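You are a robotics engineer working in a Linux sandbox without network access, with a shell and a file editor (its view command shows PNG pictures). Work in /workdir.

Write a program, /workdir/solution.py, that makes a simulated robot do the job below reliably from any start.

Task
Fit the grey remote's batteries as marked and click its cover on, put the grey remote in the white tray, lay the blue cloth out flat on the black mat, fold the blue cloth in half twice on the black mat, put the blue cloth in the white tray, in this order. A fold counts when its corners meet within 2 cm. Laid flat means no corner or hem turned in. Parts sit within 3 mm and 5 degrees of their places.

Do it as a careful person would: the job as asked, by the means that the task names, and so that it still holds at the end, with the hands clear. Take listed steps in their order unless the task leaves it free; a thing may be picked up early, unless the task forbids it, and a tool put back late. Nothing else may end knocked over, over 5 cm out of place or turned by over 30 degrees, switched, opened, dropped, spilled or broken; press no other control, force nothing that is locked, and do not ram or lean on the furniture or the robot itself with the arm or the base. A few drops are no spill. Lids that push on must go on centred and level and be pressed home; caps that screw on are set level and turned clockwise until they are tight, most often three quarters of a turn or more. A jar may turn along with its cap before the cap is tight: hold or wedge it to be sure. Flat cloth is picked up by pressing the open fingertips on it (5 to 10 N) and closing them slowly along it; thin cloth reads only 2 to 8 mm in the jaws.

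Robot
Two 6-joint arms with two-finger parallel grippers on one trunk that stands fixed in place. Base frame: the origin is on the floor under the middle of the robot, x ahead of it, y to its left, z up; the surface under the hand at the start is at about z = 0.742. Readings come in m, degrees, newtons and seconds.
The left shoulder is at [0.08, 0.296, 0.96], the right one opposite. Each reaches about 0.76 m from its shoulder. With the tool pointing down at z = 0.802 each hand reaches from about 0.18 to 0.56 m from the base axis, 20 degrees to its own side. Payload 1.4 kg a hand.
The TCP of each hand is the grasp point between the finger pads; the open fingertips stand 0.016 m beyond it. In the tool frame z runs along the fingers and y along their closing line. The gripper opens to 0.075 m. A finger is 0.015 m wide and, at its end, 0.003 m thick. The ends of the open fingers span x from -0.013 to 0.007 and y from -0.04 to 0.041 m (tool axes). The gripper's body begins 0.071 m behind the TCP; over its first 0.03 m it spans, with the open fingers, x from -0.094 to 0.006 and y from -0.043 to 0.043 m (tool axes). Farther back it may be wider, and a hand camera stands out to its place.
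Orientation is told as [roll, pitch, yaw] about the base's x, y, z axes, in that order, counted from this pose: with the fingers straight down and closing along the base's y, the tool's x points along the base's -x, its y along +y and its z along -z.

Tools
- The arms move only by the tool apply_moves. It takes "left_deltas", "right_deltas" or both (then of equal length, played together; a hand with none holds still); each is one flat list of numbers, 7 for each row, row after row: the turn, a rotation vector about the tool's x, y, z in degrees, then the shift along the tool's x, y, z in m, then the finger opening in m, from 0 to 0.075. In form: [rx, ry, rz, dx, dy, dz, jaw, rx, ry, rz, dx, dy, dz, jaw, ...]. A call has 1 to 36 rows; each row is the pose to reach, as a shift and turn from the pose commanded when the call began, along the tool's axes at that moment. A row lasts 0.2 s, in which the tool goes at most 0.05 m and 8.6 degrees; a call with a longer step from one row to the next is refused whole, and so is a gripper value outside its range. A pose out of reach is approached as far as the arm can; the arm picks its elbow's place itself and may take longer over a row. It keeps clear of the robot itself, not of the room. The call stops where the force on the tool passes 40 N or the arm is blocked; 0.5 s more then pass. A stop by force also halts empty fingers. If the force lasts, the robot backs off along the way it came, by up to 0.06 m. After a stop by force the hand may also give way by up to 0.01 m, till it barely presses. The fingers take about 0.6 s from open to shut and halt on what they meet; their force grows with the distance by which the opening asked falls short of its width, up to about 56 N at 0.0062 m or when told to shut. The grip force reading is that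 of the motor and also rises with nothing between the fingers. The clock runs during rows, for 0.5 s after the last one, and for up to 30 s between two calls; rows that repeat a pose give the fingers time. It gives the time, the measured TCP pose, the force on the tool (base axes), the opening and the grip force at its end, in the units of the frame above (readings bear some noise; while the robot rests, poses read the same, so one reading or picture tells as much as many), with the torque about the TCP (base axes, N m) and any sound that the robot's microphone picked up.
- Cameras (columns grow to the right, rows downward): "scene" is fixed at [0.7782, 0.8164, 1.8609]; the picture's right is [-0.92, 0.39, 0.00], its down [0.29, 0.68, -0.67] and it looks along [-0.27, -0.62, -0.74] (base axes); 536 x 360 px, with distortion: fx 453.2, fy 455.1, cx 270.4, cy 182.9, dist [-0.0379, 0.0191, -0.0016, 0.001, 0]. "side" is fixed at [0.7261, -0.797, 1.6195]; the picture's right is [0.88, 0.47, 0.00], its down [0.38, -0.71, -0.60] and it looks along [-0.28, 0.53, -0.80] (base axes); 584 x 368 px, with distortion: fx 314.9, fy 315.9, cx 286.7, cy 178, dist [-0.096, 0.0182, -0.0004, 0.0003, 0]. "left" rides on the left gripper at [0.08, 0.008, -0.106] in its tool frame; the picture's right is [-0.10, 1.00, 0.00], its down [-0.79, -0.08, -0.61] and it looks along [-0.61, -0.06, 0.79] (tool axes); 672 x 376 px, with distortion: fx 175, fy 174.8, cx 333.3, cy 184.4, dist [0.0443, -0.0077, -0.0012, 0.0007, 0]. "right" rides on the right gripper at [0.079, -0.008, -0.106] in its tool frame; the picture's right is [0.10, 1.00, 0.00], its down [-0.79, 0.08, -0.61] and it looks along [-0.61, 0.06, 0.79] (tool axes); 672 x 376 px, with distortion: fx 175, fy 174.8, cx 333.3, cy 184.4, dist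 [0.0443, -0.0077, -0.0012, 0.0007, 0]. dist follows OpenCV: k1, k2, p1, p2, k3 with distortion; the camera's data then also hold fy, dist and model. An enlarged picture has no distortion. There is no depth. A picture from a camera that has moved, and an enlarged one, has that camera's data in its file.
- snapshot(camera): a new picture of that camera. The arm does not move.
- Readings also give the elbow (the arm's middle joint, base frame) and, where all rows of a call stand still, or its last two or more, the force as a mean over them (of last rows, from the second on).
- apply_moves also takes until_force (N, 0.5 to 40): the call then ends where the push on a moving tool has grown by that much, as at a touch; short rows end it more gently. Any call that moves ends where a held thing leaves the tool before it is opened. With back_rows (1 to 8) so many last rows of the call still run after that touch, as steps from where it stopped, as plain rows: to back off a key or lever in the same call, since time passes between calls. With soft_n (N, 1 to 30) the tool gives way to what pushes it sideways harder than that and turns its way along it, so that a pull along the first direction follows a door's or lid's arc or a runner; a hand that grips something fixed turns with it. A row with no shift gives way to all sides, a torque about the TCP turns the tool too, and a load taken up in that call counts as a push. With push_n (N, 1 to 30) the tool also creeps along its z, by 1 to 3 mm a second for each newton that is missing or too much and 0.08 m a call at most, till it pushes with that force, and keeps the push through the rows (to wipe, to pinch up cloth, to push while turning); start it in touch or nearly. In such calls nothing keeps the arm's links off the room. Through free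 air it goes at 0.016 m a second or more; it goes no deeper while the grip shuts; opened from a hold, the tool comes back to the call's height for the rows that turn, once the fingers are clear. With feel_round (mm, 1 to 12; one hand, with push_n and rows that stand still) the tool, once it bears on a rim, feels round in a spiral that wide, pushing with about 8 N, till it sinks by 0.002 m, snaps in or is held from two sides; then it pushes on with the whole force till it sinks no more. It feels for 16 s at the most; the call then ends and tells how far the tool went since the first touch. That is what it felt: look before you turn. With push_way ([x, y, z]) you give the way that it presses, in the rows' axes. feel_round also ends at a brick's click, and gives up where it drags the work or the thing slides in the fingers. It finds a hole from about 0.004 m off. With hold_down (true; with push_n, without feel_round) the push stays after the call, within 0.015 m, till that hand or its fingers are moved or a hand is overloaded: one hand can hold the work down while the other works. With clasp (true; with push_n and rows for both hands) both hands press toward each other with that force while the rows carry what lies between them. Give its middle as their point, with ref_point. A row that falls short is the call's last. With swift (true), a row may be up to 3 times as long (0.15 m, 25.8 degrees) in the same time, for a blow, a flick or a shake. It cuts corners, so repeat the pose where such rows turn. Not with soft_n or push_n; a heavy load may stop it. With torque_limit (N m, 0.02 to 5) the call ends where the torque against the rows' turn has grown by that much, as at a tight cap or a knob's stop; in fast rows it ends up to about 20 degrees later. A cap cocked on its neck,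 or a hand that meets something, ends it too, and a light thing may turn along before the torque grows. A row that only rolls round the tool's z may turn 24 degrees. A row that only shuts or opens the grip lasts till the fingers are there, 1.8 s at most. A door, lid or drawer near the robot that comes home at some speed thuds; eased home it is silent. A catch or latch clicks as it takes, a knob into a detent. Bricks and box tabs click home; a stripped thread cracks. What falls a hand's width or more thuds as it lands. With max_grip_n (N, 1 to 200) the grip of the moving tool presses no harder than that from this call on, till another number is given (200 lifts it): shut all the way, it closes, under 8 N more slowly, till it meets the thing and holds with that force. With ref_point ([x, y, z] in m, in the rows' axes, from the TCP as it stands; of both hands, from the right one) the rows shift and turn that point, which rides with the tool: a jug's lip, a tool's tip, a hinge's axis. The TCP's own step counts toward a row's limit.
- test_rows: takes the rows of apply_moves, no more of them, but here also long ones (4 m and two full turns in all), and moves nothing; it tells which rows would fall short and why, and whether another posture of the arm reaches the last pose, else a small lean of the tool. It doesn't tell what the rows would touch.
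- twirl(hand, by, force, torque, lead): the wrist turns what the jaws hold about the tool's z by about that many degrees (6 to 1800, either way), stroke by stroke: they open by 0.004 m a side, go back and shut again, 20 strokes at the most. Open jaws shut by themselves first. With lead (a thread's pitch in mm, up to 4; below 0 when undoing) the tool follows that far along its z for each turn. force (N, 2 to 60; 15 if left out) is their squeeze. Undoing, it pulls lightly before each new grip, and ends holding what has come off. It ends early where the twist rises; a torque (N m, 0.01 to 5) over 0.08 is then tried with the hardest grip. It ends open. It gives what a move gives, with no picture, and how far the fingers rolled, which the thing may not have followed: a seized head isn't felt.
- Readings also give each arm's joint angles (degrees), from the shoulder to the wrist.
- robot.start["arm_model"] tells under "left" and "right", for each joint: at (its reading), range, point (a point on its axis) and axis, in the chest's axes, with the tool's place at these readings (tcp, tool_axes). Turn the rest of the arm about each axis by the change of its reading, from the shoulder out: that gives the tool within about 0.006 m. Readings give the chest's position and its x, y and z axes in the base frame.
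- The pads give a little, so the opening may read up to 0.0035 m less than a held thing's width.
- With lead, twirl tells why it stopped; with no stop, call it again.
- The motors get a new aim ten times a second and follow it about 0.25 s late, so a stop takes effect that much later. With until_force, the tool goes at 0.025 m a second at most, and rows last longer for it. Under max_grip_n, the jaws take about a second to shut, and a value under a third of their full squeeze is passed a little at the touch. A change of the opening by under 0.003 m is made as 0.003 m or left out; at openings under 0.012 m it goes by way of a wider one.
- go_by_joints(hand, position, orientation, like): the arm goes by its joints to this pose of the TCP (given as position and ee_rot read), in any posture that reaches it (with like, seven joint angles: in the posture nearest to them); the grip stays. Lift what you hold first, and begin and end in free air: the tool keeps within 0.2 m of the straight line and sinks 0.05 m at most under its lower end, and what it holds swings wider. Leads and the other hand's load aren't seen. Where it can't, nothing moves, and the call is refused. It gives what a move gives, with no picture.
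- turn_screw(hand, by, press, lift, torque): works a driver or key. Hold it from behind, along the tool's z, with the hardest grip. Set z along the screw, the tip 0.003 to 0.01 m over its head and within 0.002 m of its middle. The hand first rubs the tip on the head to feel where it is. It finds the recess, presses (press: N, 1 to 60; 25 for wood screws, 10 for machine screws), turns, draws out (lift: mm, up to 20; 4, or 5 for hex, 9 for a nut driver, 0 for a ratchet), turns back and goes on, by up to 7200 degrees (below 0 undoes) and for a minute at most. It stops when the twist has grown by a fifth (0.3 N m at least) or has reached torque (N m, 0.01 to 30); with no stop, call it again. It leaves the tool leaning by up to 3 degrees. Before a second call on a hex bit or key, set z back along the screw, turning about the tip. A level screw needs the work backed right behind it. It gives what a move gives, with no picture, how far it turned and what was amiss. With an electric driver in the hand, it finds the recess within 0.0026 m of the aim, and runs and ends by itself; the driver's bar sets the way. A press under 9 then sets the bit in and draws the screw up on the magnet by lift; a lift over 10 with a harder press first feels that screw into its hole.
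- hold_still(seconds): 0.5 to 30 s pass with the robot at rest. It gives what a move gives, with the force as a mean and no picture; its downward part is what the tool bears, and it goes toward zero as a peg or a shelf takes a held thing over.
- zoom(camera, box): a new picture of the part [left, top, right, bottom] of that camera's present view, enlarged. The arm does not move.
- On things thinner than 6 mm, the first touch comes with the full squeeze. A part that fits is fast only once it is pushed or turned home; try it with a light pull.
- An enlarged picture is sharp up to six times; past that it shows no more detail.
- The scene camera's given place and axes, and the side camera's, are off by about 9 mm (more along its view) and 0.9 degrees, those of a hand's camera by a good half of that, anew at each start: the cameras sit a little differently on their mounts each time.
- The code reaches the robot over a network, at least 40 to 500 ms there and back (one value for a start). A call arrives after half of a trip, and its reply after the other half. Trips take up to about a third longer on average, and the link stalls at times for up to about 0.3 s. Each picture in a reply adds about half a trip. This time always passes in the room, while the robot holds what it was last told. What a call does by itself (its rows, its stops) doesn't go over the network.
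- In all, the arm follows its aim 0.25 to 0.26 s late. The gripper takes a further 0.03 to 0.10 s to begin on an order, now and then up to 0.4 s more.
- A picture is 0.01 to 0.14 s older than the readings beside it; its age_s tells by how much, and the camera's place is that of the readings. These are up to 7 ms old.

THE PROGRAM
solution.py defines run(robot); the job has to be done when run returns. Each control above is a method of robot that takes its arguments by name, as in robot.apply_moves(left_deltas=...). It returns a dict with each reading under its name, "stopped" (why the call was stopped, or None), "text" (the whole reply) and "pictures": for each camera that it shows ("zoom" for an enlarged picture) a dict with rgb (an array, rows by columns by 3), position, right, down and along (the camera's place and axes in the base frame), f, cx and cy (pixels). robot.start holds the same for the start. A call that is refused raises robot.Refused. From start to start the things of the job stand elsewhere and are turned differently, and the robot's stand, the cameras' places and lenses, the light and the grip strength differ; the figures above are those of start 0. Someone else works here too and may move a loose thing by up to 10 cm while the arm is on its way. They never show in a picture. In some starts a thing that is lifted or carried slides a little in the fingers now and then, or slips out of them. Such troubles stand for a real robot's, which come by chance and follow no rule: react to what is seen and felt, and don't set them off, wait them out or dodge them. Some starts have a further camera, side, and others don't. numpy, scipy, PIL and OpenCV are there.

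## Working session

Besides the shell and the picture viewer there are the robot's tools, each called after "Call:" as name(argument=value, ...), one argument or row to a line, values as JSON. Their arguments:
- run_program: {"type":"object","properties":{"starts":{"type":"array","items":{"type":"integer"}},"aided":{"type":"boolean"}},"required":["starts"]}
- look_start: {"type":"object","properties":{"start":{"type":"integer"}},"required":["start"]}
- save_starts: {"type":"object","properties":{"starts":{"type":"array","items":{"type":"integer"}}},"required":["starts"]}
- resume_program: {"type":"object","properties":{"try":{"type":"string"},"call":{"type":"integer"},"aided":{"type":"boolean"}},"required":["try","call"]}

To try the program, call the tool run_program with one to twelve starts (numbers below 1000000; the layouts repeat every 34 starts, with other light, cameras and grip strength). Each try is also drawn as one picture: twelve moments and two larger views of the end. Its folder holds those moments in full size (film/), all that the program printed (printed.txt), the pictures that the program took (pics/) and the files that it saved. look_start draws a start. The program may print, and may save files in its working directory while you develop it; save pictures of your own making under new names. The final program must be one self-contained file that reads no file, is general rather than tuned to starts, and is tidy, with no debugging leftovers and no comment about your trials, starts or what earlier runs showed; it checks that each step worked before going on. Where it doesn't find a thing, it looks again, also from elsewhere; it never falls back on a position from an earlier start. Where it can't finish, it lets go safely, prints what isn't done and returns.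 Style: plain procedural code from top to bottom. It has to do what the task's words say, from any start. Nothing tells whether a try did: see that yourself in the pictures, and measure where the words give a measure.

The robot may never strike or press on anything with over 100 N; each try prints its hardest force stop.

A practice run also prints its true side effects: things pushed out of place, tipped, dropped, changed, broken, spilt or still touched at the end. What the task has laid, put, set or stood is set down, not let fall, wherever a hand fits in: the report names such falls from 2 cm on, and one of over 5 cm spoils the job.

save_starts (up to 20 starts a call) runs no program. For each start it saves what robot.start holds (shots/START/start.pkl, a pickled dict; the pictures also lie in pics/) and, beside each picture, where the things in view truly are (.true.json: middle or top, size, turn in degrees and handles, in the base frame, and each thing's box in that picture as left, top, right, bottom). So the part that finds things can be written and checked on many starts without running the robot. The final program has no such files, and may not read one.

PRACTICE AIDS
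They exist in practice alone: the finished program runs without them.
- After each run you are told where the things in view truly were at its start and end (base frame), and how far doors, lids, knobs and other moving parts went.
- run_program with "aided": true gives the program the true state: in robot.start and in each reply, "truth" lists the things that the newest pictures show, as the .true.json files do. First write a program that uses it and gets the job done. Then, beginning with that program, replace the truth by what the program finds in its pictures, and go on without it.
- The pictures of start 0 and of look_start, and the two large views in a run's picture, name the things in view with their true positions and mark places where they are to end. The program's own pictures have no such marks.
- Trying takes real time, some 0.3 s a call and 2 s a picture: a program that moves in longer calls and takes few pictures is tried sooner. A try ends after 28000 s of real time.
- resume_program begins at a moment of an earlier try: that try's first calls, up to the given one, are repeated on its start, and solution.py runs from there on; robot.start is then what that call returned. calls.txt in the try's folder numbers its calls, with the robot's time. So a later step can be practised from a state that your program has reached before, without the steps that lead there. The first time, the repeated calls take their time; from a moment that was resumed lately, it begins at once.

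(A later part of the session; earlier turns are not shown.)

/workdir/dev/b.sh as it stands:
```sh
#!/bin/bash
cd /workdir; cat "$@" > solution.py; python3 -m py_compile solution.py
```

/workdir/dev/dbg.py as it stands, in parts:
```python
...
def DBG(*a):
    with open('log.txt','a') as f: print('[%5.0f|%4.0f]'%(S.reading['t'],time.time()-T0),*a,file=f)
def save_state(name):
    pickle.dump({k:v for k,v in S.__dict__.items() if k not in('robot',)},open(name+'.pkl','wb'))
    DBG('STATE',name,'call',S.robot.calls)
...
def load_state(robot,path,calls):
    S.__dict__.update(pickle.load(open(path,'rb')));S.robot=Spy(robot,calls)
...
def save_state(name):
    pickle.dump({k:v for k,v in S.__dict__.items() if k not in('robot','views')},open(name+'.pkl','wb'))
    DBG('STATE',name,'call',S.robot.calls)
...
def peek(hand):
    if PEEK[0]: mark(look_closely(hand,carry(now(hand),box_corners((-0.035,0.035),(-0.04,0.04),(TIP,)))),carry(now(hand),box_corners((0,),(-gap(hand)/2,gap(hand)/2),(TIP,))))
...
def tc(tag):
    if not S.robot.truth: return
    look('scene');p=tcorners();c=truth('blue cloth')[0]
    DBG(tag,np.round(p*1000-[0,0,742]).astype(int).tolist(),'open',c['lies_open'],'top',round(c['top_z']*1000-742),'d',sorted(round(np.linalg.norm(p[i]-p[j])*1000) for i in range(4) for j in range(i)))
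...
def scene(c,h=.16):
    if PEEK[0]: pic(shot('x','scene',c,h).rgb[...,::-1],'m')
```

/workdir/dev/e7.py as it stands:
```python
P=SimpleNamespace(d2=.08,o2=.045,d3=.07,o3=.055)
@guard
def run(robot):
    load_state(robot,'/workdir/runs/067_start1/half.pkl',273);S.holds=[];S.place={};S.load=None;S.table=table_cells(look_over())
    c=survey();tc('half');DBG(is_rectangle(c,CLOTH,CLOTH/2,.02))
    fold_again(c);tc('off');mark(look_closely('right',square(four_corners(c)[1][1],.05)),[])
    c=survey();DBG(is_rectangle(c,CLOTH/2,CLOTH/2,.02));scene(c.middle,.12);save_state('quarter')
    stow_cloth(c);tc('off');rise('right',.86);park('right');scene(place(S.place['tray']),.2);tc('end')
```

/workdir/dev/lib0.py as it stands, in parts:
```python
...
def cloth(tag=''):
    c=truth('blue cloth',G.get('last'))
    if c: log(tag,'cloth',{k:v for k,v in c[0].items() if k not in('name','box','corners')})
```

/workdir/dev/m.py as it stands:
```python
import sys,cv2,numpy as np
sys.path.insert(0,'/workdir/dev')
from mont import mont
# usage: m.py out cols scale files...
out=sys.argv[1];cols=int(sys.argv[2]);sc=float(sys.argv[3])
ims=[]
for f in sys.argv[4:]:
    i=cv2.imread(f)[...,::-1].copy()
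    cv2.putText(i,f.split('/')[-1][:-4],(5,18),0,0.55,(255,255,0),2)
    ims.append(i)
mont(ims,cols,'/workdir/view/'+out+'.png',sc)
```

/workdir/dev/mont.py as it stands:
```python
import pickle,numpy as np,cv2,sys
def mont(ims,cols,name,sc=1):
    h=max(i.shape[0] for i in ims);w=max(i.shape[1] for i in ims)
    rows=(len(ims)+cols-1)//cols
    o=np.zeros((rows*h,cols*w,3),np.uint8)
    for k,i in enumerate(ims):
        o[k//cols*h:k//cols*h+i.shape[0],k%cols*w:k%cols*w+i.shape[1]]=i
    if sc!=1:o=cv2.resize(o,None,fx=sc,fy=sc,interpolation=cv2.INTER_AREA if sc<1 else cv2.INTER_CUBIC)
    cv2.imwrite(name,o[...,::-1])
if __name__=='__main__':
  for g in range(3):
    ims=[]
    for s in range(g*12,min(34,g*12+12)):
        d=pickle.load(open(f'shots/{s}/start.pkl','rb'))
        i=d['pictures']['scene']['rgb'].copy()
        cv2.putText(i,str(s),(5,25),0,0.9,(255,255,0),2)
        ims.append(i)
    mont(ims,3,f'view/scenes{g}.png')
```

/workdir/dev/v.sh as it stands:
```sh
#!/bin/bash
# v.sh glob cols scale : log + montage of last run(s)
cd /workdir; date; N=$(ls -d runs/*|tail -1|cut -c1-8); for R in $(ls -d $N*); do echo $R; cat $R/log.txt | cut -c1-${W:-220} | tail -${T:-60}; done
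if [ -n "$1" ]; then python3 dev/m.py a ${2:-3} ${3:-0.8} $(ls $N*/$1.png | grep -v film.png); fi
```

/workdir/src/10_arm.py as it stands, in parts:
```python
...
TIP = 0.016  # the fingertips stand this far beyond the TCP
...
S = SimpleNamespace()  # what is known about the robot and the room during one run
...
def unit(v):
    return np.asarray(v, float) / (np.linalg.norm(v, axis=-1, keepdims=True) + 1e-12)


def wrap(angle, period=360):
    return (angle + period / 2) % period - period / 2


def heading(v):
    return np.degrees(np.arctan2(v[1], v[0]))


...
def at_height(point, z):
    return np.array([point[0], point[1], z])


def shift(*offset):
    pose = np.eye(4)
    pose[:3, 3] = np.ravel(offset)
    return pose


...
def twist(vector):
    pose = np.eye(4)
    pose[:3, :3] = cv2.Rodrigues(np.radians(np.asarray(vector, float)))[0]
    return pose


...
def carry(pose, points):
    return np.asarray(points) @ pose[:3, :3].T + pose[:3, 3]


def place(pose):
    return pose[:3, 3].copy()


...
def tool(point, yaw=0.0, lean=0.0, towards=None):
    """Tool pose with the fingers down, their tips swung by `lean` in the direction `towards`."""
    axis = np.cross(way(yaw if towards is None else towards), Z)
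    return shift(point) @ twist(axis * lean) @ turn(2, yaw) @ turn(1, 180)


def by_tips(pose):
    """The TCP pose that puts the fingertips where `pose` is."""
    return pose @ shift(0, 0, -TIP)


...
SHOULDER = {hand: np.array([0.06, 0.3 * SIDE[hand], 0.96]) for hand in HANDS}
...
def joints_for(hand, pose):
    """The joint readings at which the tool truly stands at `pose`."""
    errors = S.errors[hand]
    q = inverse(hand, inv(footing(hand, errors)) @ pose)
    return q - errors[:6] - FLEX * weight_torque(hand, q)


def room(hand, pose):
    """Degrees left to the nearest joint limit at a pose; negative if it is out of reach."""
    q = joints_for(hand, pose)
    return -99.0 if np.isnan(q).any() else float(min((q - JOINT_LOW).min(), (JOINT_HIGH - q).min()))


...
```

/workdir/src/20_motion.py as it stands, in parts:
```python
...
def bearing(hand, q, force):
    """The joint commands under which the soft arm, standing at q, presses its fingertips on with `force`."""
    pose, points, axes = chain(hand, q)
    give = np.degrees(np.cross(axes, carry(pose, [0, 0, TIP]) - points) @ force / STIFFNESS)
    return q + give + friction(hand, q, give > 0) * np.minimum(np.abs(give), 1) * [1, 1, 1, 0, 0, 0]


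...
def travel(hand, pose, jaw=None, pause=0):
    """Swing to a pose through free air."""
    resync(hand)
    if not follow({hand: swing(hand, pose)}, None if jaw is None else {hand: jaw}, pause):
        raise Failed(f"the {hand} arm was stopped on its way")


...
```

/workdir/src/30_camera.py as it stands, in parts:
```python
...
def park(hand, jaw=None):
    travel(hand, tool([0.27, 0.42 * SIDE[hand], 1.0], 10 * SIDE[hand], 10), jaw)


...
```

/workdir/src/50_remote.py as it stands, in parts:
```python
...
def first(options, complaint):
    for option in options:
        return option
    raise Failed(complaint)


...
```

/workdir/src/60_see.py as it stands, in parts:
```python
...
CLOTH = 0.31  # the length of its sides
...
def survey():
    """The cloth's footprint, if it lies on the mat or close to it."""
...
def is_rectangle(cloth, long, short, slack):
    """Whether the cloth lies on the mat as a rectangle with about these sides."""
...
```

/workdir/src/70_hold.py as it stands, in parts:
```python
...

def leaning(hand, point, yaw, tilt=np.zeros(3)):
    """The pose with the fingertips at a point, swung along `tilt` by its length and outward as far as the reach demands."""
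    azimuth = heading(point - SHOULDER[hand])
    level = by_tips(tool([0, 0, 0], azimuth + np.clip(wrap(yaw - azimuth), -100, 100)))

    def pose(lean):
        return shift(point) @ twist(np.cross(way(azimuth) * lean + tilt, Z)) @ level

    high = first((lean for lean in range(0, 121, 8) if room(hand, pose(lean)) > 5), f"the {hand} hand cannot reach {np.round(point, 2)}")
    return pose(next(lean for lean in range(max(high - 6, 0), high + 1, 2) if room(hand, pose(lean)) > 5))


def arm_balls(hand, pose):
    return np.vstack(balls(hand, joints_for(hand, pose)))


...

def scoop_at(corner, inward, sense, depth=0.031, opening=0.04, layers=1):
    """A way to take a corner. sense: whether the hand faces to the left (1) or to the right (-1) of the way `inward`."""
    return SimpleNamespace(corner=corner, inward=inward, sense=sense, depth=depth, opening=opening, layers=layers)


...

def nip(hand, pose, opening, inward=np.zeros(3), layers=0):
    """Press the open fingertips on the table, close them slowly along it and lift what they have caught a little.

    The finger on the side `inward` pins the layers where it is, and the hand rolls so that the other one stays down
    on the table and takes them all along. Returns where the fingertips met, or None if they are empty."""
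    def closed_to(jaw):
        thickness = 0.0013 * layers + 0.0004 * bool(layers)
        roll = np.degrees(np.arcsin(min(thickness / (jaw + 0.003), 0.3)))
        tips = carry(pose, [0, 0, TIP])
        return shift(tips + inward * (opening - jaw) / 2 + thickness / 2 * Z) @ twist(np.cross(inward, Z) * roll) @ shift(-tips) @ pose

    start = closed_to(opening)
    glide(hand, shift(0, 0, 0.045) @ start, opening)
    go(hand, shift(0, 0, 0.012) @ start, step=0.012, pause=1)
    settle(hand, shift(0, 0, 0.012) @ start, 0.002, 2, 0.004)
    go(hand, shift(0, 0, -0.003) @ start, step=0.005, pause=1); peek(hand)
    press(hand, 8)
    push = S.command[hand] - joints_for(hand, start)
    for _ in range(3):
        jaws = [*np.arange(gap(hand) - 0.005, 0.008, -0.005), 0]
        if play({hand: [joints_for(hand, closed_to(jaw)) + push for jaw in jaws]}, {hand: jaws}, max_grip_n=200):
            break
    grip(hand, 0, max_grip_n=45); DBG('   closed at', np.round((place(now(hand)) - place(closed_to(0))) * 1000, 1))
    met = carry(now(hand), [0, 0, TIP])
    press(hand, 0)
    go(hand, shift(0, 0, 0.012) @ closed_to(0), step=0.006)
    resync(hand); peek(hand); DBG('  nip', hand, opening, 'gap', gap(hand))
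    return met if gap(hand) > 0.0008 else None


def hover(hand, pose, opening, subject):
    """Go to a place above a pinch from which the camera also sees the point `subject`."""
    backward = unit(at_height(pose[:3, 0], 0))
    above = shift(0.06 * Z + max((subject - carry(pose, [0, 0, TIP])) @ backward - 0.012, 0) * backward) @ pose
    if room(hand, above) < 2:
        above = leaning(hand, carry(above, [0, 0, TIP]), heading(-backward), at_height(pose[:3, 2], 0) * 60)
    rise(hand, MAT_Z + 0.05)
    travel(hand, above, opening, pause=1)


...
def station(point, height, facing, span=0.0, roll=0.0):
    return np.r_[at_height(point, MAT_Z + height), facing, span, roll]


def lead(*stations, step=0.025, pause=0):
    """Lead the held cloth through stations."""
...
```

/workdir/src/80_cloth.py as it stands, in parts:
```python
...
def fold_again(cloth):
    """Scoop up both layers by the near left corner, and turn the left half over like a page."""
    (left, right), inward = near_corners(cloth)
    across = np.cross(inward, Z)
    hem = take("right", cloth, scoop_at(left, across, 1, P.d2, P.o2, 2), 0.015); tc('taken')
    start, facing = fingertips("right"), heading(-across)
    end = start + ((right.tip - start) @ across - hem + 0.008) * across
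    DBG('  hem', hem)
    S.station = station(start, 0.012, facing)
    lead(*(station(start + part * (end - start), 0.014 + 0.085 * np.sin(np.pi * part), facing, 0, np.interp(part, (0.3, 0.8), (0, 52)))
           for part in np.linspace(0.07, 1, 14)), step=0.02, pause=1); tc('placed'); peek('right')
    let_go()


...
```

View /workdir/view/a.png

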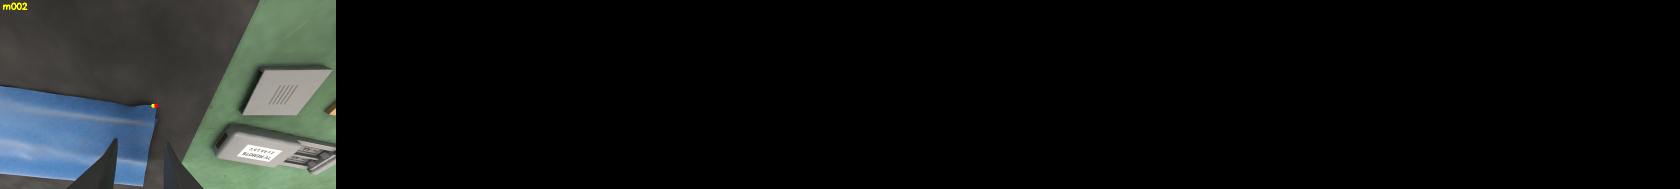

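```bash
cd /workdir; python3 - <<'E'
p='src/70_hold.py';s=open(p).read()
a=s.index('def leaning');b=s.index('def arm_balls')
s=s[:a]+'''def tips_of(pose):
    return carry(pose, [0, 0, TIP])


def swung(pose, tilt):
    """A pose turned about its fingertips, so that they point along `tilt` by as many degrees more as it is long."""
    return shift(tips_of(pose)) @ twist(np.cross(tilt, Z)) @ shift(-tips_of(pose)) @ pose


def reaching(hand, pose, margin=2):
    """A pose swung outward as far as the arm's reach demands."""
    out = unit(at_height(tips_of(pose) - SHOULDER[hand], 0))
    enough = first((lean for lean in range(0, 121, 8) if room(hand, swung(pose, lean * out)) > margin),
                   f"the {hand} hand cannot reach {np.round(place(pose), 2)}")
    options = (swung(pose, lean * out) for lean in range(max(enough - 7, 0), enough + 1))
    return next(option for option in options if room(hand, option) > margin)


def leaning(hand, point, yaw, tilt=np.zeros(3)):
    """The pose with the fingertips at a point, as near to this yaw and tilt as the arm can."""
    azimuth = heading(point - SHOULDER[hand])
    return reaching(hand, swung(by_tips(tool(point, azimuth + np.clip(wrap(yaw - azimuth), -100, 100))), tilt), 5)


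'''+s[b:]
s=s.replace('''        tips = carry(pose, [0, 0, TIP])
        return shift(tips + inward * (opening - jaw) / 2 + thickness / 2 * Z) @ twist(np.cross(inward, Z) * roll) @ shift(-tips) @ pose
''','''        return reaching(hand, shift(inward * (opening - jaw) / 2 + (thickness / 2 + up) * Z) @ swung(pose, roll * inward))
''').replace("def closed_to(jaw):","def closed_to(jaw, up=0.0):")
s=s.replace("shift(0, 0, 0.045) @ start","closed_to(opening, 0.045)").replace("shift(0, 0, 0.012) @ start","closed_to(opening, 0.012)").replace("shift(0, 0, -0.003) @ start","closed_to(opening, -0.003)").replace("shift(0, 0, 0.012) @ closed_to(0)","closed_to(0, 0.012)")
s=s.replace("    start = closed_to(opening)\n","").replace("joints_for(hand, start)","joints_for(hand, closed_to(opening))")
s=s.replace('''    if room(hand, above) < 2:
        above = leaning(hand, carry(above, [0, 0, TIP]), heading(-backward), at_height(pose[:3, 2], 0) * 60)
''','').replace("travel(hand, above, opening, pause=1)","travel(hand, reaching(hand, above), opening, pause=1)")
import re
s=s.replace("carry(pose, [0, 0, TIP])","tips_of(pose)").replace("    return tips_of(pose)\n","    return carry(pose, [0, 0, TIP])\n")
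s=re.sub(r'carry\((now\([^)]*\)), \[0, 0, TIP\]\)',r'tips_of(\1)',s)
open(p,'w').write(s)
E
dev/b.sh src/[1-8]*.py dev/dbg.py dev/e7.py
```

```text
(no output)
```

Call:
resume_program(
  try="067_start1",
  call=273,
  aided=true,
)

```text
start 1: the program ran to its end; ended at 457 s after 80 calls; force stops 0; side effects: none; picture: runs/071_start1/film.png
truly, at the start (base frame, m): grey remote middle [0.362, 0.299, 0.751], turned -94.0 degrees; red battery middle [0.269, 0.489, 0.747], turned 28.0 degrees; red battery middle [0.223, 0.281, 0.747], turned -67.0 degrees; battery cover middle [0.288, 0.243, 0.746], turned -81.0 degrees; white tray top [0.485, -0.418, 0.744], turned -67.0 degrees; blue cloth middle [0.549, 0.351, 0.757], its own corners [[0.447, 0.368, 0.741], [0.49, 0.269, 0.741], [0.627, 0.377, 0.741], [0.498, 0.445, 0.747]], 30% lying open; black mat top [0.436, -0.03, 0.742], turned -90.0 degrees; battery rest middle [0.269, 0.35, 0.745], turned -90.0 degrees
truly, at the end (base frame, m): grey remote middle [0.362, 0.299, 0.751], turned -94.0 degrees; red battery middle [0.269, 0.489, 0.747], turned 28.0 degrees; red battery middle [0.223, 0.281, 0.747], turned -67.0 degrees; battery cover middle [0.288, 0.243, 0.746], turned -81.0 degrees; white tray top [0.485, -0.418, 0.744], turned -67.0 degrees; blue cloth middle [0.473, -0.37, 0.753], its own corners [[0.504, -0.531, 0.778], [0.48, -0.507, 0.788], [0.355, -0.263, 0.741], [0.357, -0.303, 0.751]], 42% lying open; black mat top [0.436, -0.03, 0.742], turned -90.0 degrees; battery rest middle [0.269, 0.35, 0.745], turned -90.0 degrees; white tray middle [0.485, -0.418, 0.752], turned -67.0 degrees; round lens middle [0.286, -0.705, 0.758], turned -90.0 degrees; round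 lens middle [0.336, -0.705, 0.758], turned -90.0 degrees; round lens middle [0.286, -0.745, 0.758], turned -90.0 degrees; round lens middle [0.336, -0.745, 0.758], turned -90.0 degrees
```

```bash
cd /workdir; W=200 dev/v.sh 'm0*' 5 0.5
```

```text
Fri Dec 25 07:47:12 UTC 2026
runs/071_start1
[  378|   8] SURVEY 1 area 0.50 [(0, 90, 3), (1, 87, 4), (2, 148, 10), (3, 91, 0), (4, 102, 5)]
[  378|   8] half [[325, 102, 1], [339, 107, 7], [333, -202, 7], [333, -196, 6]] open 0.49 top 18 d [6, 16, 298, 303, 304, 309]
[  378|   8]   rect [313. 150. 300. 141.] fill 1.07 box [ 8. 15.  4.  4.]
[  378|   8] True
[  393|  37]    closed at [ 2.1 15.7 -0.2]
[  396|  51]   nip right 0.045 gap 0.002
[  396|  52] taken [[349, 103, 33], [344, 88, 29], [335, -202, 12], [328, -182, 1]] open 0.47 top 40 d [16, 24, 272, 287, 291, 306]
[  396|  52]   hem 0.019592134211163653
[  403|  79] placed [[372, -221, 16], [356, -207, 17], [334, -201, 10], [327, -181, 1]] open 0.25 top 48 d [21, 23, 24, 42, 43, 62]
[  406|  90] off [[363, -221, 9], [355, -204, 15], [334, -201, 9], [327, -181, 1]] open 0.25 top 48 d [20, 22, 23, 35, 39, 54]
[  410|  97] SURVEY 7 area 0.24 [(0, 144, 6), (1, 94, 1), (2, 113, 4), (3, 106, 4), (4, 155, 7), (5, 140, 1)]
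[  410|  97]   rect [138. 138. 138. 135.] fill 1.22 box [11. 20. 11. 20.]
[  410|  97] False
[  410|  98] STATE quarter call 312
[  415| 108] search tray [ 0.484 -0.432  0.74 ] 24 0.73
[  422| 116] tray [ 0.4854 -0.4364  0.7424] 22.60766621798408 0.5769230769230769
[  434| 146]    closed at [ -0.  -14.1   0.2]
[  437| 155]   nip right 0.055 gap 0.0027
[  437| 156] taken [[369, -203, 38], [362, -192, 44], [334, -202, 9], [327, -182, 1]] open 0.24 top 49 d [14, 23, 45, 46, 56, 60]
[  443| 171] carried [[471, -449, 215], [462, -445, 218], [355, -280, -1], [357, -320, 9]] open 0.31 top 218 d [10, 41, 265, 268, 294, 297]
[  443| 177] tray [ 0.4848 -0.4359  0.7431] 22.57374455290595 0.5172413793103449
[  450| 198] placed [[496, -498, 49], [492, -504, 47], [355, -280, -1], [357, -320, 9]] open 0.39 top 53 d [7, 41, 229, 231, 264, 267]
[  454| 207] off [[503, -549, 36], [478, -524, 46], [355, -280, -1], [357, -320, 9]] open 0.42 top 51 d [37, 41, 240, 273, 277, 309]
[  457| 212] end [[503, -549, 36], [479, -525, 46], [355, -280, -1], [357, -320, 9]] open 0.42 top 51 d [35, 41, 241, 273, 278, 309]
```

View /workdir/view/a.png

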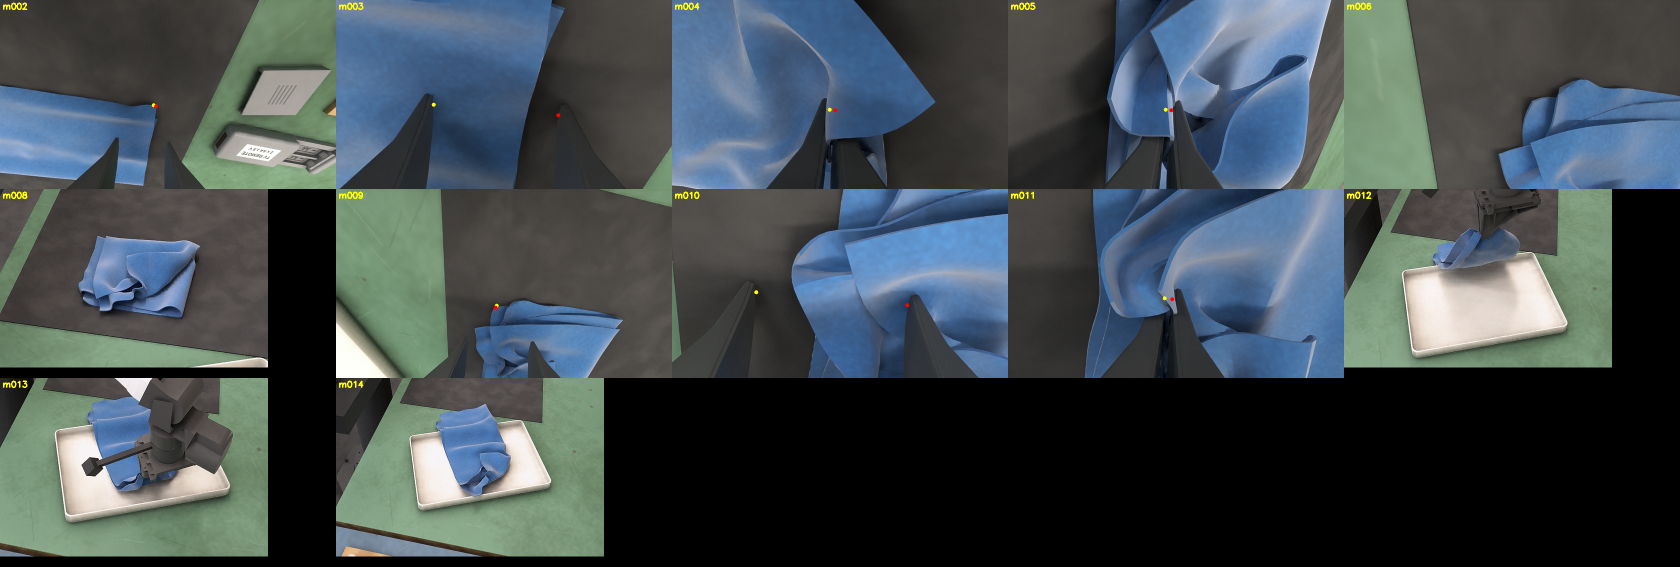

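```bash
cd /workdir
python3 - <<'E'
p='src/70_hold.py';s=open(p).read()
s=s.replace('''        thickness = 0.0013 * layers + 0.0004 * bool(layers)
        roll = np.degrees(np.arcsin(min(thickness / (jaw + 0.003), 0.3)))
        return reaching(hand, shift(inward * (opening - jaw) / 2 + (thickness / 2 + up) * Z) @ swung(pose, roll * inward))
''','''        return reaching(hand, shift(inward * (opening - jaw) / 2 + up * Z) @ swung(pose, np.degrees(0.001 * (layers - 1) / opening) * inward))
''').replace("layers=0):","layers=1):")
open(p,'w').write(s)
E
cat > dev/e7.py <<'E'
P=SimpleNamespace(d2=.08,o2=.045,d3=.07,o3=.055)
@guard
def run(robot):
    n=int(os.getcwd().split('/')[-1][:3]);P.d2,P.o2={0:(.1,.052),1:(.085,.068),2:(.1,.042)}[n%3];DBG(P)
    load_state(robot,'/workdir/runs/067_start1/half.pkl',273);S.holds=[];S.place={};S.load=None
    c=survey()
    fold_again(c);tc('off')
    c=survey();DBG(is_rectangle(c,CLOTH/2,CLOTH/2,.02));scene(c.middle,.12);save_state('quarter')
E
python3 - <<'E'
p='/workdir/src/80_cloth.py';s=open(p).read()
s=s.replace('''    lead(*(station(start + part * (end - start), 0.014 + 0.085 * np.sin(np.pi * part), facing, 0, np.interp(part, (0.3, 0.8), (0, 52)))
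           for part in np.linspace(0.07, 1, 14)), step=0.02, pause=1); tc('placed'); peek('right')
''','''    arc = [station(start + part * (end - start), 0.014 + 0.085 * np.sin(np.pi * part), facing, 0, np.interp(part, (0.3, 0.8), (0, 52)))
           for part in np.linspace(0.07, 1, 14)]
    lead(*arc[:7], step=0.02); scene(cloth.middle + 0.05 * Z)
    lead(*arc[7:], step=0.02, pause=1); tc('placed'); peek('right')
''')
open(p,'w').write(s)
E
dev/b.sh src/[1-8]*.py dev/dbg.py dev/e7.py
```

```text
(no output)
```

Call:
resume_program(
  try="067_start1",
  call=273,
  aided=true,
)

```text
start 1: the program crashed; ended at 376 s after 0 calls; force stops 0; side effects: none; picture: runs/072_start1/film.png
truly, at the start (base frame, m): grey remote middle [0.362, 0.299, 0.751], turned -94.0 degrees; red battery middle [0.269, 0.489, 0.747], turned 28.0 degrees; red battery middle [0.223, 0.281, 0.747], turned -67.0 degrees; battery cover middle [0.288, 0.243, 0.746], turned -81.0 degrees; white tray top [0.485, -0.418, 0.744], turned -67.0 degrees; blue cloth middle [0.549, 0.351, 0.757], its own corners [[0.447, 0.368, 0.741], [0.49, 0.269, 0.741], [0.627, 0.377, 0.741], [0.498, 0.445, 0.747]], 30% lying open; black mat top [0.436, -0.03, 0.742], turned -90.0 degrees; battery rest middle [0.269, 0.35, 0.745], turned -90.0 degrees
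truly, at the end (base frame, m): grey remote middle [0.362, 0.299, 0.751], turned -94.0 degrees; red battery middle [0.269, 0.489, 0.747], turned 28.0 degrees; red battery middle [0.223, 0.281, 0.747], turned -67.0 degrees; battery cover middle [0.288, 0.243, 0.746], turned -81.0 degrees; white tray top [0.485, -0.418, 0.744], turned -67.0 degrees; blue cloth middle [0.402, -0.033, 0.746], its own corners [[0.323, 0.119, 0.743], [0.337, 0.124, 0.749], [0.332, -0.185, 0.749], [0.332, -0.179, 0.748]], 49% lying open; black mat top [0.436, -0.03, 0.742], turned -90.0 degrees; battery rest middle [0.269, 0.35, 0.745], turned -90.0 degrees; white tray middle [0.485, -0.418, 0.752], turned -67.0 degrees
Traceback (most recent call last):
  File "solution.py", line 1932, in run
    try: f(robot)
         ~^^^^^^^
  File "solution.py", line 2006, in run
    n=int(os.getcwd().split('/')[-1][:3]);P.d2,P.o2={0:(.1,.052),1:(.085,.068),2:(.1,.042)}[n%3];DBG(P)
                                                                                                 ~~~^^^
  File "solution.py", line 1906, in DBG
    with open('log.txt','a') as f: print('[%5.0f|%4.0f]'%(S.reading['t'],time.time()-T0),*a,file=f)
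                                                          ^^^^^^^^^
AttributeError: 'types.SimpleNamespace' object has no attribute 'reading'

During handling of the above exception, another exception occurred:

Traceback (most recent call last):
  File "solution.py", line 1933, in run
    except Exception: DBG(traceback.format_exc())
                      ~~~^^^^^^^^^^^^^^^^^^^^^^^^
  File "solution.py", line 1906, in DBG
    with open('log.txt','a') as f: print('[%5.0f|%4.0f]'%(S.reading['t'],time.time()-T0),*a,file=f)
                                                          ^^^^^^^^^
AttributeError: 'types.SimpleNamespace' object has no attribute 'reading'
```

Call:
resume_program(
  try="067_start1",
  call=273,
  aided=true,
)

```text
start 1: the program crashed; ended at 376 s after 0 calls; force stops 0; side effects: none; picture: runs/073_start1/film.png
truly, at the start (base frame, m): grey remote middle [0.362, 0.299, 0.751], turned -94.0 degrees; red battery middle [0.269, 0.489, 0.747], turned 28.0 degrees; red battery middle [0.223, 0.281, 0.747], turned -67.0 degrees; battery cover middle [0.288, 0.243, 0.746], turned -81.0 degrees; white tray top [0.485, -0.418, 0.744], turned -67.0 degrees; blue cloth middle [0.549, 0.351, 0.757], its own corners [[0.447, 0.368, 0.741], [0.49, 0.269, 0.741], [0.627, 0.377, 0.741], [0.498, 0.445, 0.747]], 30% lying open; black mat top [0.436, -0.03, 0.742], turned -90.0 degrees; battery rest middle [0.269, 0.35, 0.745], turned -90.0 degrees
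truly, at the end (base frame, m): grey remote middle [0.362, 0.299, 0.751], turned -94.0 degrees; red battery middle [0.269, 0.489, 0.747], turned 28.0 degrees; red battery middle [0.223, 0.281, 0.747], turned -67.0 degrees; battery cover middle [0.288, 0.243, 0.746], turned -81.0 degrees; white tray top [0.485, -0.418, 0.744], turned -67.0 degrees; blue cloth middle [0.402, -0.033, 0.746], its own corners [[0.323, 0.119, 0.743], [0.337, 0.124, 0.749], [0.332, -0.185, 0.749], [0.332, -0.179, 0.748]], 49% lying open; black mat top [0.436, -0.03, 0.742], turned -90.0 degrees; battery rest middle [0.269, 0.35, 0.745], turned -90.0 degrees; white tray middle [0.485, -0.418, 0.752], turned -67.0 degrees
Traceback (most recent call last):
  File "solution.py", line 1932, in run
    try: f(robot)
         ~^^^^^^^
  File "solution.py", line 2006, in run
    n=int(os.getcwd().split('/')[-1][:3]);P.d2,P.o2={0:(.1,.052),1:(.085,.068),2:(.1,.042)}[n%3];DBG(P)
                                                                                                 ~~~^^^
  File "solution.py", line 1906, in DBG
    with open('log.txt','a') as f: print('[%5.0f|%4.0f]'%(S.reading['t'],time.time()-T0),*a,file=f)
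                                                          ^^^^^^^^^
AttributeError: 'types.SimpleNamespace' object has no attribute 'reading'

During handling of the above exception, another exception occurred:

Traceback (most recent call last):
  File "solution.py", line 1933, in run
    except Exception: DBG(traceback.format_exc())
                      ~~~^^^^^^^^^^^^^^^^^^^^^^^^
  File "solution.py", line 1906, in DBG
    with open('log.txt','a') as f: print('[%5.0f|%4.0f]'%(S.reading['t'],time.time()-T0),*a,file=f)
                                                          ^^^^^^^^^
AttributeError: 'types.SimpleNamespace' object has no attribute 'reading'
```

Call:
resume_program(
  try="067_start1",
  call=273,
  aided=true,
)

```text
start 1: the program crashed; ended at 376 s after 0 calls; force stops 0; side effects: none; picture: runs/074_start1/film.png
truly, at the start (base frame, m): grey remote middle [0.362, 0.299, 0.751], turned -94.0 degrees; red battery middle [0.269, 0.489, 0.747], turned 28.0 degrees; red battery middle [0.223, 0.281, 0.747], turned -67.0 degrees; battery cover middle [0.288, 0.243, 0.746], turned -81.0 degrees; white tray top [0.485, -0.418, 0.744], turned -67.0 degrees; blue cloth middle [0.549, 0.351, 0.757], its own corners [[0.447, 0.368, 0.741], [0.49, 0.269, 0.741], [0.627, 0.377, 0.741], [0.498, 0.445, 0.747]], 30% lying open; black mat top [0.436, -0.03, 0.742], turned -90.0 degrees; battery rest middle [0.269, 0.35, 0.745], turned -90.0 degrees
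truly, at the end (base frame, m): grey remote middle [0.362, 0.299, 0.751], turned -94.0 degrees; red battery middle [0.269, 0.489, 0.747], turned 28.0 degrees; red battery middle [0.223, 0.281, 0.747], turned -67.0 degrees; battery cover middle [0.288, 0.243, 0.746], turned -81.0 degrees; white tray top [0.485, -0.418, 0.744], turned -67.0 degrees; blue cloth middle [0.402, -0.033, 0.746], its own corners [[0.323, 0.119, 0.743], [0.337, 0.124, 0.749], [0.332, -0.185, 0.749], [0.332, -0.179, 0.748]], 49% lying open; black mat top [0.436, -0.03, 0.742], turned -90.0 degrees; battery rest middle [0.269, 0.35, 0.745], turned -90.0 degrees; white tray middle [0.485, -0.418, 0.752], turned -67.0 degrees
Traceback (most recent call last):
  File "solution.py", line 1932, in run
    try: f(robot)
         ~^^^^^^^
  File "solution.py", line 2006, in run
    n=int(os.getcwd().split('/')[-1][:3]);P.d2,P.o2={0:(.1,.052),1:(.085,.068),2:(.1,.042)}[n%3];DBG(P)
                                                                                                 ~~~^^^
  File "solution.py", line 1906, in DBG
    with open('log.txt','a') as f: print('[%5.0f|%4.0f]'%(S.reading['t'],time.time()-T0),*a,file=f)
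                                                          ^^^^^^^^^
AttributeError: 'types.SimpleNamespace' object has no attribute 'reading'

During handling of the above exception, another exception occurred:

Traceback (most recent call last):
  File "solution.py", line 1933, in run
    except Exception: DBG(traceback.format_exc())
                      ~~~^^^^^^^^^^^^^^^^^^^^^^^^
  File "solution.py", line 1906, in DBG
    with open('log.txt','a') as f: print('[%5.0f|%4.0f]'%(S.reading['t'],time.time()-T0),*a,file=f)
                                                          ^^^^^^^^^
AttributeError: 'types.SimpleNamespace' object has no attribute 'reading'
```

```bash
cd /workdir; for r in 072 073 074; do cut -c13-200 runs/${r}_start1/log.txt | grep -v -E 'SURVEY|STATE|False|True'; done; python3 dev/m.py a 4 0.55 runs/07[234]_start1/m00[4568].png
```

```text
[ WARN:0@0.006] global loadsave.cpp:275 findDecoder imread_('runs/07[234]_start1/m00[4568].png'): can't open/read file: check file path/integrity
Traceback (most recent call last):
  File "/workdir/dev/m.py", line 8, in <module>
    i=cv2.imread(f)[...,::-1].copy()
      ~~~~~~~~~~~~~^^^^^^^^^^
TypeError: 'NoneType' object is not subscriptable
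```

View /workdir/view/a.png

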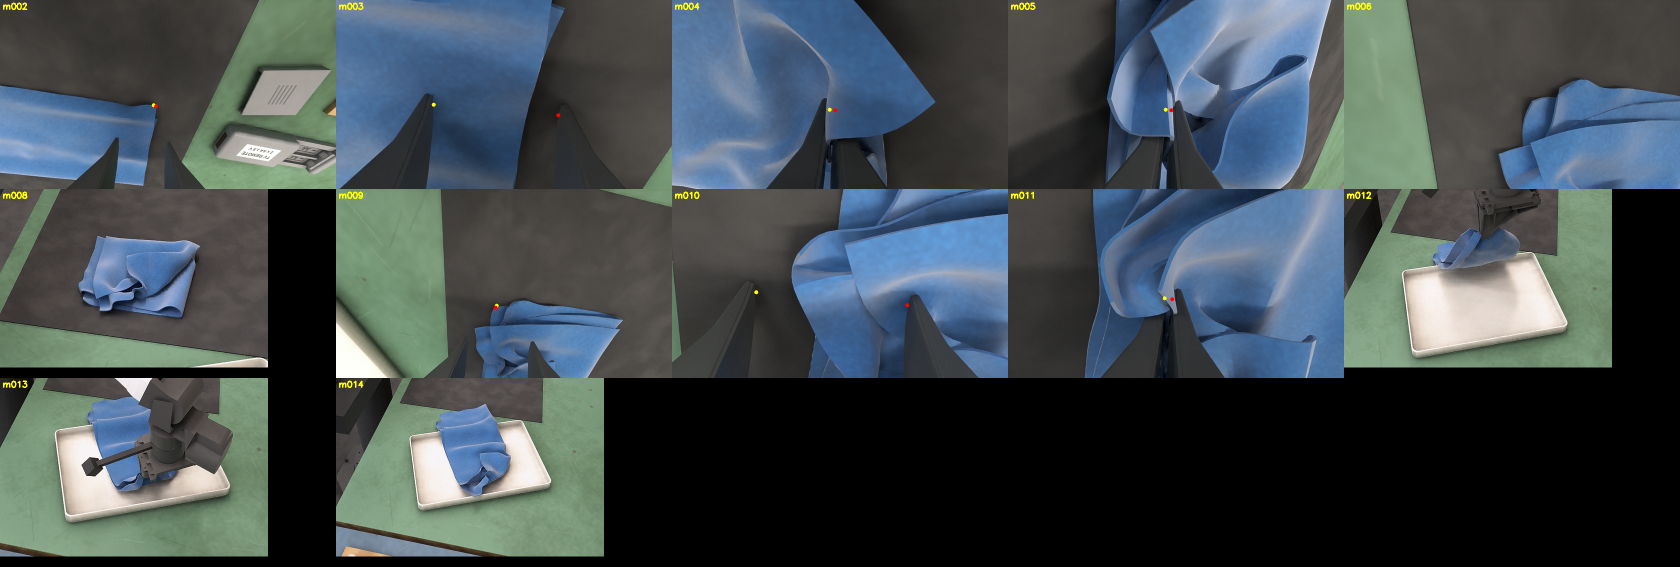

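```bash
cd /workdir; sed -i 's/\[n%3\];DBG(P)/[n%3]/; s/    c=survey()$/    DBG(P);c=survey()/' dev/e7.py; dev/b.sh src/[1-8]*.py dev/dbg.py dev/e7.py
```

```text
(no output)
```

Call:
resume_program(
  try="067_start1",
  call=273,
  aided=true,
)

```text
start 1: the program ran to its end; ended at 381 s after 6 calls; force stops 0; side effects: none; picture: runs/075_start1/film.png
truly, at the start (base frame, m): grey remote middle [0.362, 0.299, 0.751], turned -94.0 degrees; red battery middle [0.269, 0.489, 0.747], turned 28.0 degrees; red battery middle [0.223, 0.281, 0.747], turned -67.0 degrees; battery cover middle [0.288, 0.243, 0.746], turned -81.0 degrees; white tray top [0.485, -0.418, 0.744], turned -67.0 degrees; blue cloth middle [0.549, 0.351, 0.757], its own corners [[0.447, 0.368, 0.741], [0.49, 0.269, 0.741], [0.627, 0.377, 0.741], [0.498, 0.445, 0.747]], 30% lying open; black mat top [0.436, -0.03, 0.742], turned -90.0 degrees; battery rest middle [0.269, 0.35, 0.745], turned -90.0 degrees
truly, at the end (base frame, m): grey remote middle [0.362, 0.299, 0.751], turned -94.0 degrees; red battery middle [0.269, 0.489, 0.747], turned 28.0 degrees; red battery middle [0.223, 0.281, 0.747], turned -67.0 degrees; battery cover middle [0.288, 0.243, 0.746], turned -81.0 degrees; white tray top [0.485, -0.418, 0.744], turned -67.0 degrees; blue cloth middle [0.402, -0.033, 0.746], its own corners [[0.323, 0.119, 0.743], [0.337, 0.124, 0.749], [0.332, -0.185, 0.749], [0.332, -0.179, 0.748]], 49% lying open; black mat top [0.436, -0.03, 0.742], turned -90.0 degrees; battery rest middle [0.269, 0.35, 0.745], turned -90.0 degrees
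```

Call:
resume_program(
  try="067_start1",
  call=273,
  aided=true,
)

```text
start 1: the program ran to its end; ended at 410 s after 34 calls; force stops 0; side effects: none; picture: runs/076_start1/film.png
truly, at the start (base frame, m): grey remote middle [0.362, 0.299, 0.751], turned -94.0 degrees; red battery middle [0.269, 0.489, 0.747], turned 28.0 degrees; red battery middle [0.223, 0.281, 0.747], turned -67.0 degrees; battery cover middle [0.288, 0.243, 0.746], turned -81.0 degrees; white tray top [0.485, -0.418, 0.744], turned -67.0 degrees; blue cloth middle [0.549, 0.351, 0.757], its own corners [[0.447, 0.368, 0.741], [0.49, 0.269, 0.741], [0.627, 0.377, 0.741], [0.498, 0.445, 0.747]], 30% lying open; black mat top [0.436, -0.03, 0.742], turned -90.0 degrees; battery rest middle [0.269, 0.35, 0.745], turned -90.0 degrees
truly, at the end (base frame, m): grey remote middle [0.362, 0.299, 0.751], turned -94.0 degrees; red battery middle [0.269, 0.489, 0.747], turned 28.0 degrees; red battery middle [0.223, 0.281, 0.747], turned -67.0 degrees; battery cover middle [0.288, 0.243, 0.746], turned -81.0 degrees; white tray top [0.485, -0.418, 0.744], turned -67.0 degrees; blue cloth middle [0.404, -0.112, 0.75], its own corners [[0.35, -0.195, 0.754], [0.36, -0.159, 0.78], [0.333, -0.184, 0.751], [0.327, -0.169, 0.743]], 26% lying open; black mat top [0.436, -0.03, 0.742], turned -90.0 degrees; battery rest middle [0.269, 0.35, 0.745], turned -90.0 degrees; white tray middle [0.485, -0.418, 0.752], turned -67.0 degrees
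```

```bash
cd /workdir; for r in 075 076; do cut -c13-200 runs/${r}_start1/log.txt | grep -v -E 'SURVEY|STATE|False|True'; done; python3 dev/m.py a 4 0.55 runs/07[56]_start1/m00[4568].png
```

```text
 namespace(d2=0.1, o2=0.052, d3=0.07, o3=0.055)
    >> call 279 ['right hand out of reach, approached as far as the arm can: row 12 (row 12: the arm would meet the other arm; short by 0.009 m and 1.0 degrees)']
 Traceback (most recent call last):
tion.py", line 1932, in run
obot)
^^^^^
tion.py", line 2009, in run
in(c);tc('off')
~~^^^
tion.py", line 1872, in fold_again
ke("right", cloth, scoop_at(left, across, 1, P.d2, P.o2, 2), 0.015); tc('taken')
tion.py", line 1737, in take
nd, pose, scoop.opening, corner.tip)
^^^^^^^^^^^^^^^^^^^^^^^^^^^^^^^^^^^^
tion.py", line 1726, in hover
and, reaching(hand, above), opening, pause=1)
^^^^^^^^^^^^^^^^^^^^^^^^^^^^^^^^^^^^^^^^^^^^^
tion.py", line 396, in travel
iled(f"the {hand} arm was stopped on its way")
ailed: the right arm was stopped on its way

 namespace(d2=0.085, o2=0.068, d3=0.07, o3=0.055)
    closed at [-3.7 15.9  0.8]
   nip right 0.068 gap 0.0031
 taken [[366, 79, 37], [365, 75, 12], [334, -202, 11], [329, -188, 1]] open 0.45 top 37 d [18, 25, 266, 272, 279, 284]
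   hem 0.042435220128259656
 placed [[374, -197, 30], [376, -149, 31], [334, -201, 10], [328, -186, 1]] open 0.25 top 66 d [18, 45, 48, 55, 68, 70]
 off [[351, -212, 12], [361, -176, 38], [334, -201, 9], [328, -186, 1]] open 0.26 top 38 d [18, 20, 36, 46, 47, 51]
   rect [149. 135. 139. 150.] fill 1.14 box [13. 16.  8.  4.]
```

View /workdir/view/a.png

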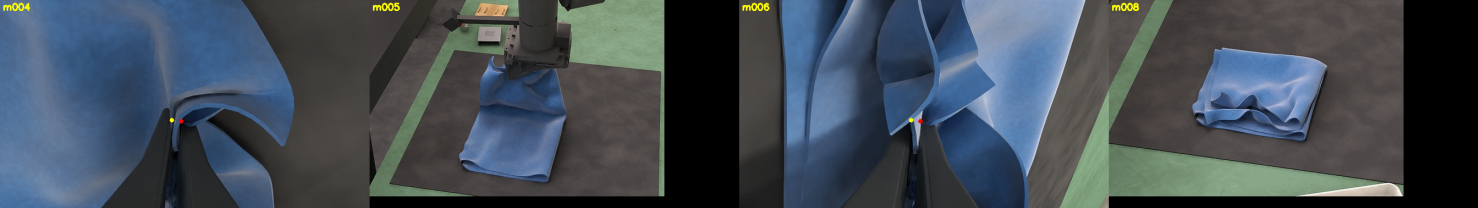

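```bash
cd /workdir
python3 - <<'E'
p='src/70_hold.py';s=open(p).read()
s=s.replace('''    push = S.command[hand] - joints_for(hand, closed_to(opening))
''','''    push = bearing(hand, S.link[hand], 3 * inward - 8 * Z) - joints_for(hand, closed_to(opening))
''')
s=s.replace("np.degrees(0.001 * (layers - 1) / opening)","np.degrees(0.001 * max(layers - 2, 0) / opening)")
open(p,'w').write(s)
p='/workdir/src/80_cloth.py';s=open(p).read()
a=s.index("    arc = [station");b=s.index("    lead(*arc[:7]")
s=s[:a]+'''    arc = [station(start + (end - start) * (1 - np.cos(np.radians(angle))) / 2, 0.014 + P.h * np.sin(np.radians(angle)), facing, 0,
                   np.interp(angle, (0, 80, 130, 180), (0, 80, 80, 52))) for angle in np.linspace(13, 180, 14)]
'''+s[b:]
s=s.replace('''    across = np.cross(inward, Z)
''','''    across = np.cross(inward, Z)
    park("left")
''')
open(p,'w').write(s)
E
cat > dev/e7.py <<'E'
P=SimpleNamespace(d2=.08,o2=.045,d3=.07,o3=.055,h=.1)
@guard
def run(robot):
    n=int(os.getcwd().split('/')[-1][:3]);P.d2,P.o2={1:(.038,.04),0:(.055,.04)}[n%2]
    load_state(robot,'/workdir/runs/067_start1/half.pkl',273);S.holds=[];S.place={};S.load=None
    DBG(P);c=survey()
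    fold_again(c);tc('off')
    c=survey();DBG(is_rectangle(c,CLOTH/2,CLOTH/2,.02));scene(c.middle,.12);save_state('quarter')
E
dev/b.sh src/[1-8]*.py dev/dbg.py dev/e7.py
```

```text
(no output)
```

Call:
resume_program(
  try="067_start1",
  call=273,
  aided=true,
)

```text
start 1: the program ran to its end; ended at 410 s after 34 calls; force stops 0; side effects: none; picture: runs/077_start1/film.png
truly, at the start (base frame, m): grey remote middle [0.362, 0.299, 0.751], turned -94.0 degrees; red battery middle [0.269, 0.489, 0.747], turned 28.0 degrees; red battery middle [0.223, 0.281, 0.747], turned -67.0 degrees; battery cover middle [0.288, 0.243, 0.746], turned -81.0 degrees; white tray top [0.485, -0.418, 0.744], turned -67.0 degrees; blue cloth middle [0.549, 0.351, 0.757], its own corners [[0.447, 0.368, 0.741], [0.49, 0.269, 0.741], [0.627, 0.377, 0.741], [0.498, 0.445, 0.747]], 30% lying open; black mat top [0.436, -0.03, 0.742], turned -90.0 degrees; battery rest middle [0.269, 0.35, 0.745], turned -90.0 degrees
truly, at the end (base frame, m): grey remote middle [0.362, 0.299, 0.751], turned -94.0 degrees; red battery middle [0.269, 0.489, 0.747], turned 28.0 degrees; red battery middle [0.223, 0.281, 0.747], turned -67.0 degrees; battery cover middle [0.288, 0.243, 0.746], turned -81.0 degrees; white tray top [0.485, -0.418, 0.744], turned -67.0 degrees; blue cloth middle [0.394, -0.08, 0.75], its own corners [[0.344, -0.188, 0.764], [0.332, 0.071, 0.751], [0.332, -0.185, 0.749], [0.332, -0.179, 0.748]], 35% lying open; black mat top [0.436, -0.03, 0.742], turned -90.0 degrees; battery rest middle [0.269, 0.35, 0.745], turned -90.0 degrees; white tray middle [0.485, -0.418, 0.752], turned -67.0 degrees
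```

Call:
resume_program(
  try="067_start1",
  call=273,
  aided=true,
)

```text
start 1: the program ran to its end; ended at 410 s after 34 calls; force stops 0; side effects: none; picture: runs/078_start1/film.png
truly, at the start (base frame, m): grey remote middle [0.362, 0.299, 0.751], turned -94.0 degrees; red battery middle [0.269, 0.489, 0.747], turned 28.0 degrees; red battery middle [0.223, 0.281, 0.747], turned -67.0 degrees; battery cover middle [0.288, 0.243, 0.746], turned -81.0 degrees; white tray top [0.485, -0.418, 0.744], turned -67.0 degrees; blue cloth middle [0.549, 0.351, 0.757], its own corners [[0.447, 0.368, 0.741], [0.49, 0.269, 0.741], [0.627, 0.377, 0.741], [0.498, 0.445, 0.747]], 30% lying open; black mat top [0.436, -0.03, 0.742], turned -90.0 degrees; battery rest middle [0.269, 0.35, 0.745], turned -90.0 degrees
truly, at the end (base frame, m): grey remote middle [0.362, 0.299, 0.751], turned -94.0 degrees; red battery middle [0.269, 0.489, 0.747], turned 28.0 degrees; red battery middle [0.223, 0.281, 0.747], turned -67.0 degrees; battery cover middle [0.288, 0.243, 0.746], turned -81.0 degrees; white tray top [0.485, -0.418, 0.744], turned -67.0 degrees; blue cloth middle [0.404, -0.109, 0.749], its own corners [[0.337, -0.184, 0.761], [0.348, -0.178, 0.753], [0.332, -0.185, 0.749], [0.328, -0.18, 0.745]], 26% lying open; black mat top [0.436, -0.03, 0.742], turned -90.0 degrees; battery rest middle [0.269, 0.35, 0.745], turned -90.0 degrees; white tray middle [0.485, -0.418, 0.752], turned -67.0 degrees
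```

```bash
cd /workdir; for r in 077 078; do cut -c13-200 runs/${r}_start1/log.txt | grep -v -E 'SURVEY|STATE|False|True'; done; python3 dev/m.py a 4 0.55 runs/07[78]_start1/m00[4568].png
```

```text
 namespace(d2=0.038, o2=0.04, d3=0.07, o3=0.055, h=0.1)
    closed at [-2.8  3.5  1.1]
   nip right 0.04 gap 0.0018
 taken [[345, 81, 33], [349, 90, 13], [333, -202, 7], [333, -196, 6]] open 0.48 top 33 d [6, 22, 279, 284, 286, 292]
   hem 0.027402063550566187
 placed [[356, -192, 28], [334, 54, 9], [334, -202, 7], [333, -196, 7]] open 0.34 top 39 d [6, 31, 32, 248, 250, 256]
 off [[345, -205, 22], [334, 54, 9], [333, -202, 7], [333, -196, 6]] open 0.35 top 38 d [6, 19, 22, 250, 256, 260]
   rect [199. 107. 241. 139.] fill 1.28 box [11. 14.  4. 81.]
 namespace(d2=0.055, o2=0.04, d3=0.07, o3=0.055, h=0.1)
    closed at [-2.1  4.5  2. ]
   nip right 0.04 gap 0.0025
 taken [[314, 80, 26], [332, 78, 27], [333, -202, 7], [333, -196, 6]] open 0.46 top 34 d [6, 18, 275, 277, 281, 283]
   hem 0.02636779229480992
 placed [[331, -196, 19], [346, -190, 27], [334, -202, 7], [330, -197, 3]] open 0.26 top 33 d [8, 14, 16, 18, 26, 30]
 off [[338, -201, 19], [349, -195, 11], [333, -202, 7], [329, -197, 3]] open 0.26 top 33 d [8, 13, 15, 18, 19, 22]
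   rect [147. 148. 145. 144.] fill 1.14 box [ 6. 14.  5. 11.]
```

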